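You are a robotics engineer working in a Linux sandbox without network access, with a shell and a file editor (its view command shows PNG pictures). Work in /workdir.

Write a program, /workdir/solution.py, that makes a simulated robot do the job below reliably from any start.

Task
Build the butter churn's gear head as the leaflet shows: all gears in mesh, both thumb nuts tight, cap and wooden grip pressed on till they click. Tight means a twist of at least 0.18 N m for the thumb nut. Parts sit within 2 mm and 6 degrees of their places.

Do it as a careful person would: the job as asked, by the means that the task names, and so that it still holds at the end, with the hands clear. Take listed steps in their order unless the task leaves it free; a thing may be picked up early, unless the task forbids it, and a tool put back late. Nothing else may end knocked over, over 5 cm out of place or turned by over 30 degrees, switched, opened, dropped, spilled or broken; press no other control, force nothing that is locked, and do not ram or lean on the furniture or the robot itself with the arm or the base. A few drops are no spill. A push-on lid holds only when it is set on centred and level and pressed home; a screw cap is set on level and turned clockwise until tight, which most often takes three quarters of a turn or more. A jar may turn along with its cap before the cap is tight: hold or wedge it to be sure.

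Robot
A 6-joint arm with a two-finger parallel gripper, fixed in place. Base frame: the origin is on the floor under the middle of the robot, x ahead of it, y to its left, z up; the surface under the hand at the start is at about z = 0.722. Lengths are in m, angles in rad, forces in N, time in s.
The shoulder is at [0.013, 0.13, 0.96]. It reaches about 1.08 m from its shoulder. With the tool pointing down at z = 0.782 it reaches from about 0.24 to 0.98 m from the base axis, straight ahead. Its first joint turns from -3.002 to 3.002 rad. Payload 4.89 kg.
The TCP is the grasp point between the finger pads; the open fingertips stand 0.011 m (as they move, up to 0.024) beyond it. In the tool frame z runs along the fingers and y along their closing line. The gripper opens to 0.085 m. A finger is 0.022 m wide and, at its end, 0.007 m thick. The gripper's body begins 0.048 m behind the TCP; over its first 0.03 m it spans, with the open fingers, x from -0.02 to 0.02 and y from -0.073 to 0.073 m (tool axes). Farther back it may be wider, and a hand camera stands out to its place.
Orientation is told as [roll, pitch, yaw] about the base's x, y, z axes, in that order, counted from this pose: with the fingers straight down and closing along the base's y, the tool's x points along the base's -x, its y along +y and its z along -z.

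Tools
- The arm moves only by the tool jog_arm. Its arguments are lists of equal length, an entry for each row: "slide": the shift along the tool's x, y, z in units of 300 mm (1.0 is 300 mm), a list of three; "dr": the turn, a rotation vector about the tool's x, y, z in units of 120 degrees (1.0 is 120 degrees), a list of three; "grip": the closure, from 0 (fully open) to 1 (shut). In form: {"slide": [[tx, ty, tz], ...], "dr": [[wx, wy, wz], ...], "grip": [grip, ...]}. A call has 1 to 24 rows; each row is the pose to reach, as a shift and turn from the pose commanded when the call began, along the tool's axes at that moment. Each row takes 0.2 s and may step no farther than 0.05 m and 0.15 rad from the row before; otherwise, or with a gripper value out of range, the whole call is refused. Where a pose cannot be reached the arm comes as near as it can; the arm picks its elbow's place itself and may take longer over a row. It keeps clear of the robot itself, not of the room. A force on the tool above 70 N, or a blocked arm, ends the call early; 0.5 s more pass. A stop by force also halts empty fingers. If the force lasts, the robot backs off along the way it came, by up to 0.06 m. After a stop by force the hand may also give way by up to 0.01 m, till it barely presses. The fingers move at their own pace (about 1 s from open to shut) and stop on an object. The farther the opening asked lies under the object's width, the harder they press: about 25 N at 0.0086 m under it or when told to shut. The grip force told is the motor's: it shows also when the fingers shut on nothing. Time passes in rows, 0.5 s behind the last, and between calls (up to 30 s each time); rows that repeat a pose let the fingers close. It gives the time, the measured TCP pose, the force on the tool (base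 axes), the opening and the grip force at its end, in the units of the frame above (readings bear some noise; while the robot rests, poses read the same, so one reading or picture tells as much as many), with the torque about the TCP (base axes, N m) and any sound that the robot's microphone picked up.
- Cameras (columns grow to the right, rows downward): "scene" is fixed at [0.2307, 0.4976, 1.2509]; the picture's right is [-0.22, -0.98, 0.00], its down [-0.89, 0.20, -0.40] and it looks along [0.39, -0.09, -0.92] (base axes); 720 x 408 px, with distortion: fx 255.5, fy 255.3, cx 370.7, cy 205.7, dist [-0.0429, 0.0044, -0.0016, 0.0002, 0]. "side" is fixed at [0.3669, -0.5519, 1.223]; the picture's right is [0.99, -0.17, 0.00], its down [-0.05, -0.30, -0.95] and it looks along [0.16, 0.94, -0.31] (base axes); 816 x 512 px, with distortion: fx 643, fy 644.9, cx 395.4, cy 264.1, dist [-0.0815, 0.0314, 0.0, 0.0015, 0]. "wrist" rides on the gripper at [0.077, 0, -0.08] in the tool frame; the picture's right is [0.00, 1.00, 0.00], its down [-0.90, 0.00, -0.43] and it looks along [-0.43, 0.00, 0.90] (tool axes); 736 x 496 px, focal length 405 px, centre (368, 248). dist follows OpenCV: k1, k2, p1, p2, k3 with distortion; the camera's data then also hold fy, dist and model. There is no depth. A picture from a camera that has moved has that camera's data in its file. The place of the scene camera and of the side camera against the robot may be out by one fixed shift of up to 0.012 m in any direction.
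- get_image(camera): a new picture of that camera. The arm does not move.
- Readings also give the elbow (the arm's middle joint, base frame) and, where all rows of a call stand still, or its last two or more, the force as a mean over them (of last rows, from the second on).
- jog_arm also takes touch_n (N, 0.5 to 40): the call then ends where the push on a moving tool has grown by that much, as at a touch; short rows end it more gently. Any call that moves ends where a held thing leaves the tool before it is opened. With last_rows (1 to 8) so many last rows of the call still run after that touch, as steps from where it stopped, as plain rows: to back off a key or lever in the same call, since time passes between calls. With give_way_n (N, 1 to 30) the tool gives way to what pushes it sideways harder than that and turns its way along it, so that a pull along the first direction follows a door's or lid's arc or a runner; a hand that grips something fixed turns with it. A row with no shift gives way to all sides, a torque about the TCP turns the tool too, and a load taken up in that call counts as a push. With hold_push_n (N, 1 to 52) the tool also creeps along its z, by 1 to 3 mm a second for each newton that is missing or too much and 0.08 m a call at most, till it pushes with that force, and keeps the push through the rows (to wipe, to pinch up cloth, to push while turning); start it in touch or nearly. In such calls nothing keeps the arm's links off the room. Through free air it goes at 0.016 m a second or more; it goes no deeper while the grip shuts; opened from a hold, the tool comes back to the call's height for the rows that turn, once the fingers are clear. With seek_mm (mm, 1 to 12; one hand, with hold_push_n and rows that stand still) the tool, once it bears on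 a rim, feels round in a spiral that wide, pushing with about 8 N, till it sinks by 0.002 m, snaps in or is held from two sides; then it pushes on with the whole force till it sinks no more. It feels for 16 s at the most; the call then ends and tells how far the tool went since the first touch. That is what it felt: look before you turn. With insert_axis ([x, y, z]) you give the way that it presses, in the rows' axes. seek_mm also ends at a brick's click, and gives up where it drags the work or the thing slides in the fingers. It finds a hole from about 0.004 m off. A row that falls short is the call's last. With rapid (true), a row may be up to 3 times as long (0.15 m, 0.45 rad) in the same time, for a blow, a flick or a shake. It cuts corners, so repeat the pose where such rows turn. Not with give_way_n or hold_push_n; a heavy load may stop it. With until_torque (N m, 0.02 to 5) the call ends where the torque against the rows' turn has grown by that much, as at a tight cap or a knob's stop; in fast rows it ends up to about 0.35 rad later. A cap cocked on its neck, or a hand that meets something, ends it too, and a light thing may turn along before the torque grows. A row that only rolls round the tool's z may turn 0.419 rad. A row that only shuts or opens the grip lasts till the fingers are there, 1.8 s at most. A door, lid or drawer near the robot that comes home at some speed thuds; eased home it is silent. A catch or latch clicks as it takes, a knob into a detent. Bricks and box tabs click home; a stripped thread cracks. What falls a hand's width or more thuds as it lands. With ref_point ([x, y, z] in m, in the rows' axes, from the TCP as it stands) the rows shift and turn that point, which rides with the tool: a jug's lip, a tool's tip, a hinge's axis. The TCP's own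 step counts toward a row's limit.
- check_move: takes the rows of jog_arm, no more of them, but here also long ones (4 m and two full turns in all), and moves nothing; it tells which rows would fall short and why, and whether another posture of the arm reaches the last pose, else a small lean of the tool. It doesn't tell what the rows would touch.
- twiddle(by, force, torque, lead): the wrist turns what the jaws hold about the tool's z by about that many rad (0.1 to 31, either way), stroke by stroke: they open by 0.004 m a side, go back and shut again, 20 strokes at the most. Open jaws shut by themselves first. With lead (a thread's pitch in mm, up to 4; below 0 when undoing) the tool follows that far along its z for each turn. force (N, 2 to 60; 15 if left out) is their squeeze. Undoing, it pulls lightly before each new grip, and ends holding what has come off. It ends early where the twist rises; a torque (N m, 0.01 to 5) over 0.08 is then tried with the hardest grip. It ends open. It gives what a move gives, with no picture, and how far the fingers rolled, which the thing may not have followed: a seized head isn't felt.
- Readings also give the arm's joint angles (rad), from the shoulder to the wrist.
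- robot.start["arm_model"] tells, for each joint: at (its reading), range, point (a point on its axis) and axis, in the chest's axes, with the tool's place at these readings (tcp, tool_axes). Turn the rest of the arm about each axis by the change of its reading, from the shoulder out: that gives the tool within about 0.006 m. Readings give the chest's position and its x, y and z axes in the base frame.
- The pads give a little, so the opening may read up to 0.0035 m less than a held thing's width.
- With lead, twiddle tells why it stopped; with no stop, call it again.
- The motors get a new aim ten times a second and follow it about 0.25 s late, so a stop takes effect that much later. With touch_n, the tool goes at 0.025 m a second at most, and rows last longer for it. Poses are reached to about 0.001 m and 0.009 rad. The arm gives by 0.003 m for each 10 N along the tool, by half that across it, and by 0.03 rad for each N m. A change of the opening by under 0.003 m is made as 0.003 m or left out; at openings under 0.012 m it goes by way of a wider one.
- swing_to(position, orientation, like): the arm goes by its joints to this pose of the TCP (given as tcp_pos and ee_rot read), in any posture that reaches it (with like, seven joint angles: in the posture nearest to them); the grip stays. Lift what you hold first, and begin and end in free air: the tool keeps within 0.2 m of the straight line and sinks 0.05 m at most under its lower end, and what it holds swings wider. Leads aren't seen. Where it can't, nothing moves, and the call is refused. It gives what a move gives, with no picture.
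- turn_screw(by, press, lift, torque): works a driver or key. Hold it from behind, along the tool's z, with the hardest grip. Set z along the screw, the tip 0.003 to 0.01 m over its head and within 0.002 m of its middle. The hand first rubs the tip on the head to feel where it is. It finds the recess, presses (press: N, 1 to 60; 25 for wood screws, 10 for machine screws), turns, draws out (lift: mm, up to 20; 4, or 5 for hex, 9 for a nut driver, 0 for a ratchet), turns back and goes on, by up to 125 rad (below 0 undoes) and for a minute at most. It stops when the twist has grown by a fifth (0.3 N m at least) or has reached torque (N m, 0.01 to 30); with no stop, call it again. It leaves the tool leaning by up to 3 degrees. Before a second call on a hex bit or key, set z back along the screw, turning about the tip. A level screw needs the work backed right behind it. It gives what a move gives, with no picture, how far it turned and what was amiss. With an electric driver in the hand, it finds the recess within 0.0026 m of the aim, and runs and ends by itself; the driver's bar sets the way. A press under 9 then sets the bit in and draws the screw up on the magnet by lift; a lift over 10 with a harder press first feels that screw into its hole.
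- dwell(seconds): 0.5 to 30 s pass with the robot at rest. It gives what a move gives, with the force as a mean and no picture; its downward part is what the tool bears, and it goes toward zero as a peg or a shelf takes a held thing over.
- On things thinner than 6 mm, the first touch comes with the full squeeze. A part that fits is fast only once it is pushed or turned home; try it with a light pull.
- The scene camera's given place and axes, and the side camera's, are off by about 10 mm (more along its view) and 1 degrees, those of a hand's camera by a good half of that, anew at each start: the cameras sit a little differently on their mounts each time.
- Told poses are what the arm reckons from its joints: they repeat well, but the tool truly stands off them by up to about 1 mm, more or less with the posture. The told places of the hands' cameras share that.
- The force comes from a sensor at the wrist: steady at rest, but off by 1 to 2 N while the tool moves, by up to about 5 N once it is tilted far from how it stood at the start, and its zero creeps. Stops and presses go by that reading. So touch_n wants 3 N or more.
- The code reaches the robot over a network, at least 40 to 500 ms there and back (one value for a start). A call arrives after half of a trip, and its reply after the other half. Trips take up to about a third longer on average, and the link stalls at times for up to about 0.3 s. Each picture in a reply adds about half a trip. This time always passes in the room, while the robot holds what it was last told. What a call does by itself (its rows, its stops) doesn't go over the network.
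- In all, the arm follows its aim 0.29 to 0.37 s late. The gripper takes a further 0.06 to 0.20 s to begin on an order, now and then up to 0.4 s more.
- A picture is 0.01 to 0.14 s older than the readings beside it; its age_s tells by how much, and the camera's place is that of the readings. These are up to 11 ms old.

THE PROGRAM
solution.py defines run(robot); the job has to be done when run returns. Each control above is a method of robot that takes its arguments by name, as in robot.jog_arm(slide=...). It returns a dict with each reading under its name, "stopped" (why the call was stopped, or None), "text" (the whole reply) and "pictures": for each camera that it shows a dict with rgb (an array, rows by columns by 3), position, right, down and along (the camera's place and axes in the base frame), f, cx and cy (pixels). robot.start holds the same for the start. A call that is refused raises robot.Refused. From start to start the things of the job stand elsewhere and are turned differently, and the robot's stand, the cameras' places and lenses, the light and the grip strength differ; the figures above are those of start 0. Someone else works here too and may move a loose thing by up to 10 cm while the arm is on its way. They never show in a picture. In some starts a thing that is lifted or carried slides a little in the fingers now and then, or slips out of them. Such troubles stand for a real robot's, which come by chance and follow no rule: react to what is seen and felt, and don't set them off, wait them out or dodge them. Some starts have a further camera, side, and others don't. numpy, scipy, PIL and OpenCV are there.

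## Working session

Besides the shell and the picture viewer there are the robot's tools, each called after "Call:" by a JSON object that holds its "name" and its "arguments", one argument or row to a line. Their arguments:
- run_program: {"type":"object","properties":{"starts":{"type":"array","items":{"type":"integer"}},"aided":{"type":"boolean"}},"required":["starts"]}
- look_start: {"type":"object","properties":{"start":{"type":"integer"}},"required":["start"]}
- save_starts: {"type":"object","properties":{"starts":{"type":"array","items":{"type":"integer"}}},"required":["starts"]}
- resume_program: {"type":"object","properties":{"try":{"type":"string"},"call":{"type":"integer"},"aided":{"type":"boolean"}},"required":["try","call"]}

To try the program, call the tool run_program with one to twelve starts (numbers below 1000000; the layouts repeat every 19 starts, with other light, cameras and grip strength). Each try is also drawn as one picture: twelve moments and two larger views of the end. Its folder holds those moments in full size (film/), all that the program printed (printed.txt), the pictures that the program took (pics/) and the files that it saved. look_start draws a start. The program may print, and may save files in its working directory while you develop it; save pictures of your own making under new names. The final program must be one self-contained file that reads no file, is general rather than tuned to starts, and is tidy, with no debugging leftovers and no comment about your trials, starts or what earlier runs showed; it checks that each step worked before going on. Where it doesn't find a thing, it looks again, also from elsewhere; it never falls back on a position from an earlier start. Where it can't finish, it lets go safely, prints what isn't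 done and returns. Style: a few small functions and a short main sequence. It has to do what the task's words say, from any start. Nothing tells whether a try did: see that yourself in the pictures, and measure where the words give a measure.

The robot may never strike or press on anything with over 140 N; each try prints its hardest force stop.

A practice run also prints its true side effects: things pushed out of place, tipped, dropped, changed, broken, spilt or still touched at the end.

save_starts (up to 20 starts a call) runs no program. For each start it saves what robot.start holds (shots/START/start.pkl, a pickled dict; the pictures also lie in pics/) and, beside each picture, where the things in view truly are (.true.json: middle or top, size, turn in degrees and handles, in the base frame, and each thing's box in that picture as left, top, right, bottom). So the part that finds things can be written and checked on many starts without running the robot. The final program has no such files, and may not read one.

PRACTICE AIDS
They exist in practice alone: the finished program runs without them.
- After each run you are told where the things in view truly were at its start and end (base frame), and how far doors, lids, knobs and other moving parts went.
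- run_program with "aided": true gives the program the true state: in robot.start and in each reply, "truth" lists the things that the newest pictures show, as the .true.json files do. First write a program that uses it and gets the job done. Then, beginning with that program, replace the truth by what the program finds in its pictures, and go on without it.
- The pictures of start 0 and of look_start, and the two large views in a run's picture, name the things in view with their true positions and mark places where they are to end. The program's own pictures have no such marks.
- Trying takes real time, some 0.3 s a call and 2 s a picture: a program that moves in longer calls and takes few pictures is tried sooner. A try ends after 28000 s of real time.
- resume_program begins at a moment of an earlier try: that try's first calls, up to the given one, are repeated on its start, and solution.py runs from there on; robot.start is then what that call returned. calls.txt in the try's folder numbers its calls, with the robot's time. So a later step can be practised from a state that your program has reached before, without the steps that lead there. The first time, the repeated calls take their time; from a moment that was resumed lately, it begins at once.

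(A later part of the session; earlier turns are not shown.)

Call:
{"name": "run_program", "arguments": {
  "starts": [133,134,135,138,140,141],
  "aided": true
}}

```text
start 133: the program ran to its end; ended at 3160 s after 1323 calls; force stops 1, the hardest at 70 N; side effects: gh pillar2 was dropped, not set down; gh double was dropped, not set down; gh crank was dropped, not set down; picture: runs/036_start133/film.png
truly, at the start (base frame, m): gear case middle [0.602, 0.403, 0.778], turned -149.0 degrees; wide bush middle [0.522, 0.665, 0.737], turned -14.0 degrees; pinion middle [0.916, 0.188, 0.739], turned 101.0 degrees; collar middle [0.843, 0.176, 0.738], turned 72.0 degrees; pinion middle [0.51, 0.518, 0.739], turned 61.0 degrees; collar middle [0.846, 0.301, 0.738], turned -123.0 degrees; double gear middle [0.657, 0.653, 0.746], turned -110.0 degrees; drive gear middle [0.286, 0.735, 0.76], turned 111.0 degrees; pillar middle [0.765, 0.341, 0.747], turned 164.0 degrees; pillar middle [0.781, 0.594, 0.747], turned -135.0 degrees; bridge middle [0.865, 0.385, 0.746], turned -45.0 degrees; crank middle [0.358, 0.84, 0.749], turned 95.0 degrees; thumb nut middle [0.706, 0.32, 0.738], turned 148.0 degrees; thumb nut middle [0.743, 0.545, 0.738], turned -119.0 degrees; axle cap middle [0.451, 0.503, 0.735], turned -63.0 degrees; wooden grip middle [0.556, 0.78, 0.744], turned 85.0 degrees
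truly, at the end (base frame, m): gear case middle [0.6, 0.403, 0.778], turned -149.0 degrees; wide bush middle [0.646, 0.43, 0.757], turned -59.0 degrees; pinion middle [0.54, 0.366, 0.756], turned 164.0 degrees; collar middle [0.54, 0.366, 0.772], turned 178.0 degrees; pinion middle [0.566, 0.382, 0.757], turned 35.0 degrees; collar middle [0.566, 0.382, 0.773], turned -111.0 degrees; double gear middle [0.603, 0.404, 0.765], turned -112.0 degrees; drive gear middle [0.646, 0.43, 0.791], turned 118.0 degrees; pillar middle [0.691, 0.457, 0.768], turned 160.0 degrees; pillar middle [0.511, 0.348, 0.763], turned -180.0 degrees; bridge middle [0.6, 0.402, 0.785], turned -149.0 degrees; crank middle [0.609, 0.41, 0.821], turned -152.0 degrees; thumb nut middle [0.69, 0.456, 0.803], turned 165.0 degrees; thumb nut middle [0.51, 0.348, 0.798], turned -110.0 degrees; axle cap middle [0.658, 0.432, 0.832], turned -150.0 degrees; wooden grip middle [0.57, 0.388, 0.836], turned -1.0 degrees
Trying again: dropped.
Trying again: dropped.
Trying again: dropped.
Trying again: the fingers missed the double gear.
Trying again: the arm stopped on its way (stopped in row 6: the held thing left the tool; the commanded pose is now the measured one).
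Trying again: dropped.
Trying again: dropped.
Trying again: the arm stopped on its way (stopped in row 10: the held thing left the tool; the commanded pose is now the measured one).
Trying again: dropped.
Trying again: dropped.
Trying again: dropped.
Trying again: the arm stopped on its way (stopped in row 6: the held thing left the tool; the commanded pose is now the measured one).
Trying again: dropped.
Trying again: the arm stopped on its way (stopped in row 8: the held thing left the tool; the commanded pose is now the measured one).
Trying again: dropped.
Trying again: dropped.
Trying again: dropped.
Trying again: the arm stopped on its way (stopped in row 6: the held thing left the tool; the commanded pose is now the measured one).
Trying again: dropped.
Trying again: the arm stopped on its way (stopped in row 4: the held thing left the tool; the commanded pose is now the measured one).
Trying again: dropped.
Trying again: the arm stopped on its way (stopped in row 2: the force on the tool passed its limit at 70 N (the readings are from after the stop); the commanded pose is now the measured one).
Trying again: the fingers missed the axle cap.
Trying again: the axle cap is nowhere to be seen.

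start 134: the program ran to its end; ended at 849 s after 299 calls; force stops 0; side effects: none; picture: runs/036_start134/film.png
truly, at the start (base frame, m): gear case middle [0.564, 0.353, 0.779], turned -144.0 degrees; wide bush middle [0.666, 0.263, 0.737], turned 137.0 degrees; pinion middle [0.931, 0.048, 0.739], turned 44.0 degrees; collar middle [0.735, 0.093, 0.738], turned -96.0 degrees; pinion middle [0.788, 0.054, 0.739], turned 15.0 degrees; collar middle [0.631, 0.176, 0.729], turned 171.0 degrees; double gear middle [0.356, 0.6, 0.746], turned 46.0 degrees; drive gear middle [0.511, 0.69, 0.76], turned -36.0 degrees; pillar middle [0.942, 0.3, 0.747], turned -45.0 degrees; pillar middle [0.65, 0.217, 0.747], turned -123.0 degrees; bridge middle [0.901, 0.208, 0.746], turned -45.0 degrees; crank middle [0.598, 0.557, 0.749], turned -127.0 degrees; thumb nut middle [0.589, 0.224, 0.732], turned 61.0 degrees; thumb nut middle [0.999, 0.098, 0.738], turned -40.0 degrees; axle cap middle [0.356, 0.702, 0.739], turned 177.0 degrees; wooden grip middle [0.49, 0.58, 0.744], turned -31.0 degrees
truly, at the end (base frame, m): gear case middle [0.564, 0.353, 0.779], turned -144.0 degrees; wide bush middle [0.607, 0.384, 0.757], turned 147.0 degrees; pinion middle [0.531, 0.329, 0.758], turned 79.0 degrees; collar middle [0.735, 0.093, 0.738], turned -96.0 degrees; pinion middle [0.598, 0.245, 0.743], turned 109.0 degrees; collar middle [0.631, 0.176, 0.729], turned 171.0 degrees; double gear middle [0.356, 0.6, 0.746], turned 46.0 degrees; drive gear middle [0.511, 0.69, 0.76], turned -36.0 degrees; pillar middle [0.942, 0.3, 0.747], turned -45.0 degrees; pillar middle [0.651, 0.217, 0.747], turned -123.0 degrees; bridge middle [0.901, 0.208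, 0.746], turned -45.0 degrees; crank middle [0.598, 0.557, 0.749], turned -127.0 degrees; thumb nut middle [0.588, 0.226, 0.731], turned 63.0 degrees; thumb nut middle [0.999, 0.098, 0.738], turned -40.0 degrees; axle cap middle [0.356, 0.702, 0.739], turned 177.0 degrees; wooden grip middle [0.493, 0.585, 0.744], turned 49.0 degrees
Trying again: dropped.
Trying again: dropped.
Trying again: the pinion cannot be gripped as it lies.
Trying again: the pinion cannot be gripped as it lies.
Trying again: the pinion cannot be gripped as it lies.
Trying again: the pinion cannot be gripped as it lies.
Stopped: the pinion cannot be gripped as it lies. Not done: pinion, double gear, drive gear, pillar, pillar, collar, collar, bridge, thumb nut, thumb nut, crank, wooden grip, axle cap.

start 135: the program ran to its end; ended at 2346 s after 1003 calls; force stops 0; side effects: none; picture: runs/036_start135/film.png
truly, at the start (base frame, m): gear case middle [0.589, 0.422, 0.781], turned 142.0 degrees; wide bush middle [0.378, 0.639, 0.737], turned 165.0 degrees; pinion middle [0.567, 0.176, 0.735], turned 156.0 degrees; collar middle [0.77, 0.16, 0.738], turned -132.0 degrees; pinion middle [0.78, 0.02, 0.739], turned 98.0 degrees; collar middle [0.853, 0.09, 0.738], turned -93.0 degrees; double gear middle [0.34, 0.49, 0.746], turned -63.0 degrees; drive gear middle [0.37, 0.746, 0.76], turned -133.0 degrees; pillar middle [0.59, 0.287, 0.747], turned 168.0 degrees; pillar middle [0.685, 0.198, 0.747], turned -163.0 degrees; bridge middle [0.81, 0.235, 0.746], turned -45.0 degrees; crank middle [0.244, 0.586, 0.749], turned 42.0 degrees; thumb nut middle [0.827, 0.314, 0.738], turned 129.0 degrees; thumb nut middle [0.873, 0.284, 0.738], turned 39.0 degrees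; axle cap middle [0.708, 0.444, 0.739], turned -81.0 degrees; wooden grip middle [0.359, 0.386, 0.741], turned -92.0 degrees
truly, at the end (base frame, m): gear case middle [0.588, 0.421, 0.781], turned 142.0 degrees; wide bush middle [0.63, 0.388, 0.758], turned 72.0 degrees; pinion middle [0.557, 0.447, 0.76], turned 120.0 degrees; collar middle [0.557, 0.446, 0.776], turned -103.0 degrees; pinion middle [0.533, 0.465, 0.76], turned 35.0 degrees; collar middle [0.533, 0.465, 0.776], turned -129.0 degrees; double gear middle [0.591, 0.42, 0.767], turned -166.0 degrees; drive gear middle [0.63, 0.388, 0.792], turned 142.0 degrees; pillar middle [0.67, 0.356, 0.768], turned 105.0 degrees; pillar middle [0.506, 0.487, 0.768], turned -91.0 degrees; bridge middle [0.589, 0.421, 0.787], turned 142.0 degrees; crank middle [0.598, 0.413, 0.823], turned 142.0 degrees; thumb nut middle [0.506, 0.487, 0.803], turned 179.0 degrees; thumb nut middle [0.671, 0.356, 0.803], turned -14.0 degrees; axle cap middle [0.708, 0.444, 0.739], turned -81.0 degrees; wooden grip middle [0.531, 0.432, 0.765], turned -125.0 degrees
Trying again: dropped.
Trying again: dropped.
Trying again: dropped.
Trying again: the arm stopped on its way (stopped in row 5: the held thing left the tool; the commanded pose is now the measured one).
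Trying again: dropped.
Trying again: dropped.
Trying again: the pillar is not where it was.
Trying again: dropped.
Trying again: dropped.
Trying again: dropped.
Trying again: dropped.
Trying again: dropped.
Trying again: dropped.
Trying again: dropped.
Trying again: dropped.
Trying again: dropped.
Trying again: the wooden grip cannot be gripped as it lies.
Trying again: the wooden grip cannot be gripped as it lies.
Trying again: the wooden grip cannot be gripped as it lies.
Stopped: the wooden grip cannot be gripped as it lies. Not done: wooden grip, crank, axle cap.

start 138: the program ran to its end; ended at 408 s after 186 calls; force stops 0; side effects: none; picture: runs/036_start138/film.png
truly, at the start (base frame, m): gear case middle [0.564, 0.397, 0.781], turned -134.0 degrees; wide bush middle [0.585, 0.579, 0.737], turned -96.0 degrees; pinion middle [0.554, 0.259, 0.739], turned -148.0 degrees; collar middle [0.786, 0.334, 0.738], turned -67.0 degrees; pinion middle [0.858, 0.061, 0.739], turned 40.0 degrees; collar middle [0.578, 0.152, 0.73], turned -46.0 degrees; double gear middle [0.367, 0.466, 0.746], turned 63.0 degrees; drive gear middle [0.185, 0.652, 0.76], turned 46.0 degrees; pillar middle [0.885, 0.25, 0.747], turned 133.0 degrees; pillar middle [0.733, 0.023, 0.747], turned -88.0 degrees; bridge middle [0.795, 0.243, 0.746], turned -45.0 degrees; crank middle [0.282, 0.746, 0.749], turned 136.0 degrees; thumb nut middle [0.643, 0.233, 0.738], turned -17.0 degrees; thumb nut middle [0.635, 0.105, 0.73], turned 30.0 degrees; axle cap middle [0.352, 0.561, 0.739], turned -60.0 degrees; wooden grip middle [0.214, 0.565, 0.744], turned -152.0 degrees
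truly, at the end (base frame, m): gear case middle [0.564, 0.397, 0.781], turned -134.0 degrees; wide bush middle [0.602, 0.435, 0.758], turned -69.0 degrees; pinion middle [0.544, 0.391, 0.76], turned 45.0 degrees; collar middle [0.786, 0.334, 0.738], turned -67.0 degrees; pinion middle [0.858, 0.061, 0.739], turned 40.0 degrees; collar middle [0.578, 0.152, 0.73], turned -46.0 degrees; double gear middle [0.367, 0.466, 0.746], turned 63.0 degrees; drive gear middle [0.185, 0.652, 0.76], turned 46.0 degrees; pillar middle [0.885, 0.25, 0.747], turned 133.0 degrees; pillar middle [0.733, 0.023, 0.747], turned -88.0 degrees; bridge middle [0.795, 0.243, 0.746], turned -45.0 degrees; crank middle [0.282, 0.746, 0.749], turned 136.0 degrees; thumb nut middle [0.643, 0.233, 0.738], turned -18.0 degrees; thumb nut middle [0.635, 0.105, 0.73], turned 30.0 degrees; axle cap middle [0.352, 0.561, 0.739], turned -60.0 degrees; wooden grip middle [0.214, 0.565, 0.744], turned -152.0 degrees
Trying again: dropped.
Trying again: dropped.
Trying again: the pinion cannot be gripped as it lies.
Trying again: the pinion cannot be gripped as it lies.
Trying again: the pinion cannot be gripped as it lies.
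Stopped: the pinion cannot be gripped as it lies. Not done: pinion, pinion, double gear, drive gear, pillar, pillar, collar, collar, bridge, thumb nut, thumb nut, crank, wooden grip, axle cap.

start 140: the program ran to its end; ended at 1677 s after 771 calls; force stops 0; side effects: gh drive was dropped, not set down; gh pillar2 was dropped, not set down; gh bridge was dropped, not set down; picture: runs/036_start140/film.png
truly, at the start (base frame, m): gear case middle [0.508, 0.414, 0.779], turned -158.0 degrees; wide bush middle [0.476, 0.673, 0.737], turned 56.0 degrees; pinion middle [0.95, 0.258, 0.739], turned -14.0 degrees; collar middle [0.879, 0.16, 0.738], turned -131.0 degrees; pinion middle [0.752, 0.489, 0.739], turned -154.0 degrees; collar middle [0.811, 0.21, 0.738], turned 149.0 degrees; double gear middle [0.366, 0.493, 0.746], turned 21.0 degrees; drive gear middle [0.432, 0.739, 0.76], turned -112.0 degrees; pillar middle [0.622, 0.349, 0.747], turned -35.0 degrees; pillar middle [0.646, 0.559, 0.747], turned 2.0 degrees; bridge middle [0.86, 0.262, 0.746], turned -44.0 degrees; crank middle [0.27, 0.717, 0.749], turned -125.0 degrees; thumb nut middle [0.854, 0.03, 0.738], turned -8.0 degrees; thumb nut middle [0.596, 0.291, 0.738], turned 94.0 degrees; axle cap middle [0.721, 0.43, 0.739], turned -69.0 degrees; wooden grip middle [0.224, 0.588, 0.741], turned -92.0 degrees
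truly, at the end (base frame, m): gear case middle [0.508, 0.414, 0.779], turned -158.0 degrees; wide bush middle [0.557, 0.434, 0.757], turned 96.0 degrees; pinion middle [0.442, 0.388, 0.757], turned 126.0 degrees; collar middle [0.442, 0.387, 0.773], turned 31.0 degrees; pinion middle [0.471, 0.4, 0.758], turned -156.0 degrees; collar middle [0.47, 0.399, 0.774], turned -150.0 degrees; double gear middle [0.51, 0.415, 0.766], turned -6.0 degrees; drive gear middle [0.556, 0.434, 0.791], turned -158.0 degrees; pillar middle [0.605, 0.454, 0.768], turned -26.0 degrees; pillar middle [0.41, 0.375, 0.764], turned -8.0 degrees; bridge middle [0.507, 0.413, 0.785], turned -158.0 degrees; crank middle [0.27, 0.717, 0.749], turned -125.0 degrees; thumb nut middle [0.412, 0.192, 0.729], turned 0.0 degrees; thumb nut middle [0.605, 0.453, 0.803], turned 95.0 degrees; axle cap middle [0.721, 0.43, 0.739], turned -69.0 degrees; wooden grip middle [0.225, 0.587, 0.741], turned -86.0 degrees
Trying again: dropped.
Trying again: dropped.
Trying again: the fingers missed the pinion.
Trying again: dropped.
Trying again: dropped.
Trying again: dropped.
Trying again: dropped.
Trying again: dropped.
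Trying again: dropped.
Trying again: dropped.
Trying again: dropped.
Trying again: dropped.
Trying again: there is no place to lay the thumb nut down.
Trying again: there is no place to lay the thumb nut down.
Trying again: there is no place to lay the thumb nut down.
Stopped: there is no place to lay the thumb nut down. Not done: thumb nut, crank, wooden grip, axle cap.

start 141: the program ran to its end; ended at 3434 s after 1298 calls; force stops 0; side effects: gh pillar1 was dropped, not set down; gh bridge was dropped, not set down; gh crank was dropped, not set down; picture: runs/036_start141/film.png
truly, at the start (base frame, m): gear case middle [0.502, 0.467, 0.781], turned -122.0 degrees; wide bush middle [0.675, 0.356, 0.737], turned -36.0 degrees; pinion middle [0.831, 0.097, 0.739], turned -149.0 degrees; collar middle [0.642, 0.198, 0.738], turned 24.0 degrees; pinion middle [0.753, 0.474, 0.739], turned 63.0 degrees; collar middle [0.651, 0.381, 0.738], turned -156.0 degrees; double gear middle [0.346, 0.607, 0.746], turned -10.0 degrees; drive gear middle [0.444, 0.75, 0.76], turned 62.0 degrees; pillar middle [0.795, 0.426, 0.747], turned -118.0 degrees; pillar middle [0.675, 0.539, 0.747], turned -44.0 degrees; bridge middle [0.83, 0.279, 0.746], turned -45.0 degrees; crank middle [0.238, 0.737, 0.749], turned 36.0 degrees; thumb nut middle [0.605, 0.269, 0.738], turned -154.0 degrees; thumb nut middle [0.579, 0.231, 0.73], turned 127.0 degrees; axle cap middle [0.232, 0.576, 0.73], turned 131.0 degrees; wooden grip middle [0.655, 0.462, 0.744], turned 158.0 degrees
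truly, at the end (base frame, m): gear case middle [0.503, 0.467, 0.781], turned -122.0 degrees; wide bush middle [0.531, 0.512, 0.758], turned 23.0 degrees; pinion middle [0.465, 0.407, 0.76], turned -48.0 degrees; collar middle [0.465, 0.407, 0.776], turned 97.0 degrees; pinion middle [0.481, 0.432, 0.76], turned 90.0 degrees; collar middle [0.482, 0.433, 0.776], turned -113.0 degrees; double gear middle [0.504, 0.469, 0.767], turned -3.0 degrees; drive gear middle [0.531, 0.511, 0.792], turned 59.0 degrees; pillar middle [0.447, 0.378, 0.768], turned -86.0 degrees; pillar middle [0.558, 0.556, 0.768], turned -2.0 degrees; bridge middle [0.503, 0.467, 0.787], turned -122.0 degrees; crank middle [0.51, 0.477, 0.823], turned -120.0 degrees; thumb nut middle [0.447, 0.378, 0.803], turned -50.0 degrees; thumb nut middle [0.558, 0.556, 0.803], turned 141.0 degrees; axle cap middle [0.505, 0.526, 0.781], turned -126.0 degrees; wooden grip middle [0.487, 0.439, 0.839], turned -55.0 degrees
Trying again: dropped.
Trying again: dropped.
Trying again: dropped.
Trying again: dropped.
Trying again: dropped.
Trying again: dropped.
Trying again: dropped.
Trying again: dropped.
Trying again: dropped.
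Trying again: dropped.
Trying again: dropped.
Trying again: dropped.
Trying again: dropped.
Trying again: dropped.
Trying again: the axle cap is nowhere to be seen.
```

```bash
cd /workdir && ls && wc -l src/*.py && cat build && ls runs | tail -20
```

```text
build
dev
ev
lib_all.py
mem.log
pics
py
runs
shots
solution.py
src
src_021
src_022
src_023
src_035
start0
tools_list.py
  102 src/a_geometry.py
  250 src/b_shapes.py
  192 src/c_vision.py
  112 src/d_arm.py
  273 src/e_bench.py
  167 src/f_parts.py
   82 src/g_grasp.py
  381 src/h_work.py
 1559 total
#!/bin/bash
cd /workdir; cat src/[a-z]_*.py "$@" > solution.py
030_start107
031_start107
032_start107
033_start107
034_start116
034_start117
034_start136
034_start155
035_start120
035_start126
035_start127
035_start129
035_start131
035_start174
036_start133
036_start134
036_start135
036_start138
036_start140
036_start141
```

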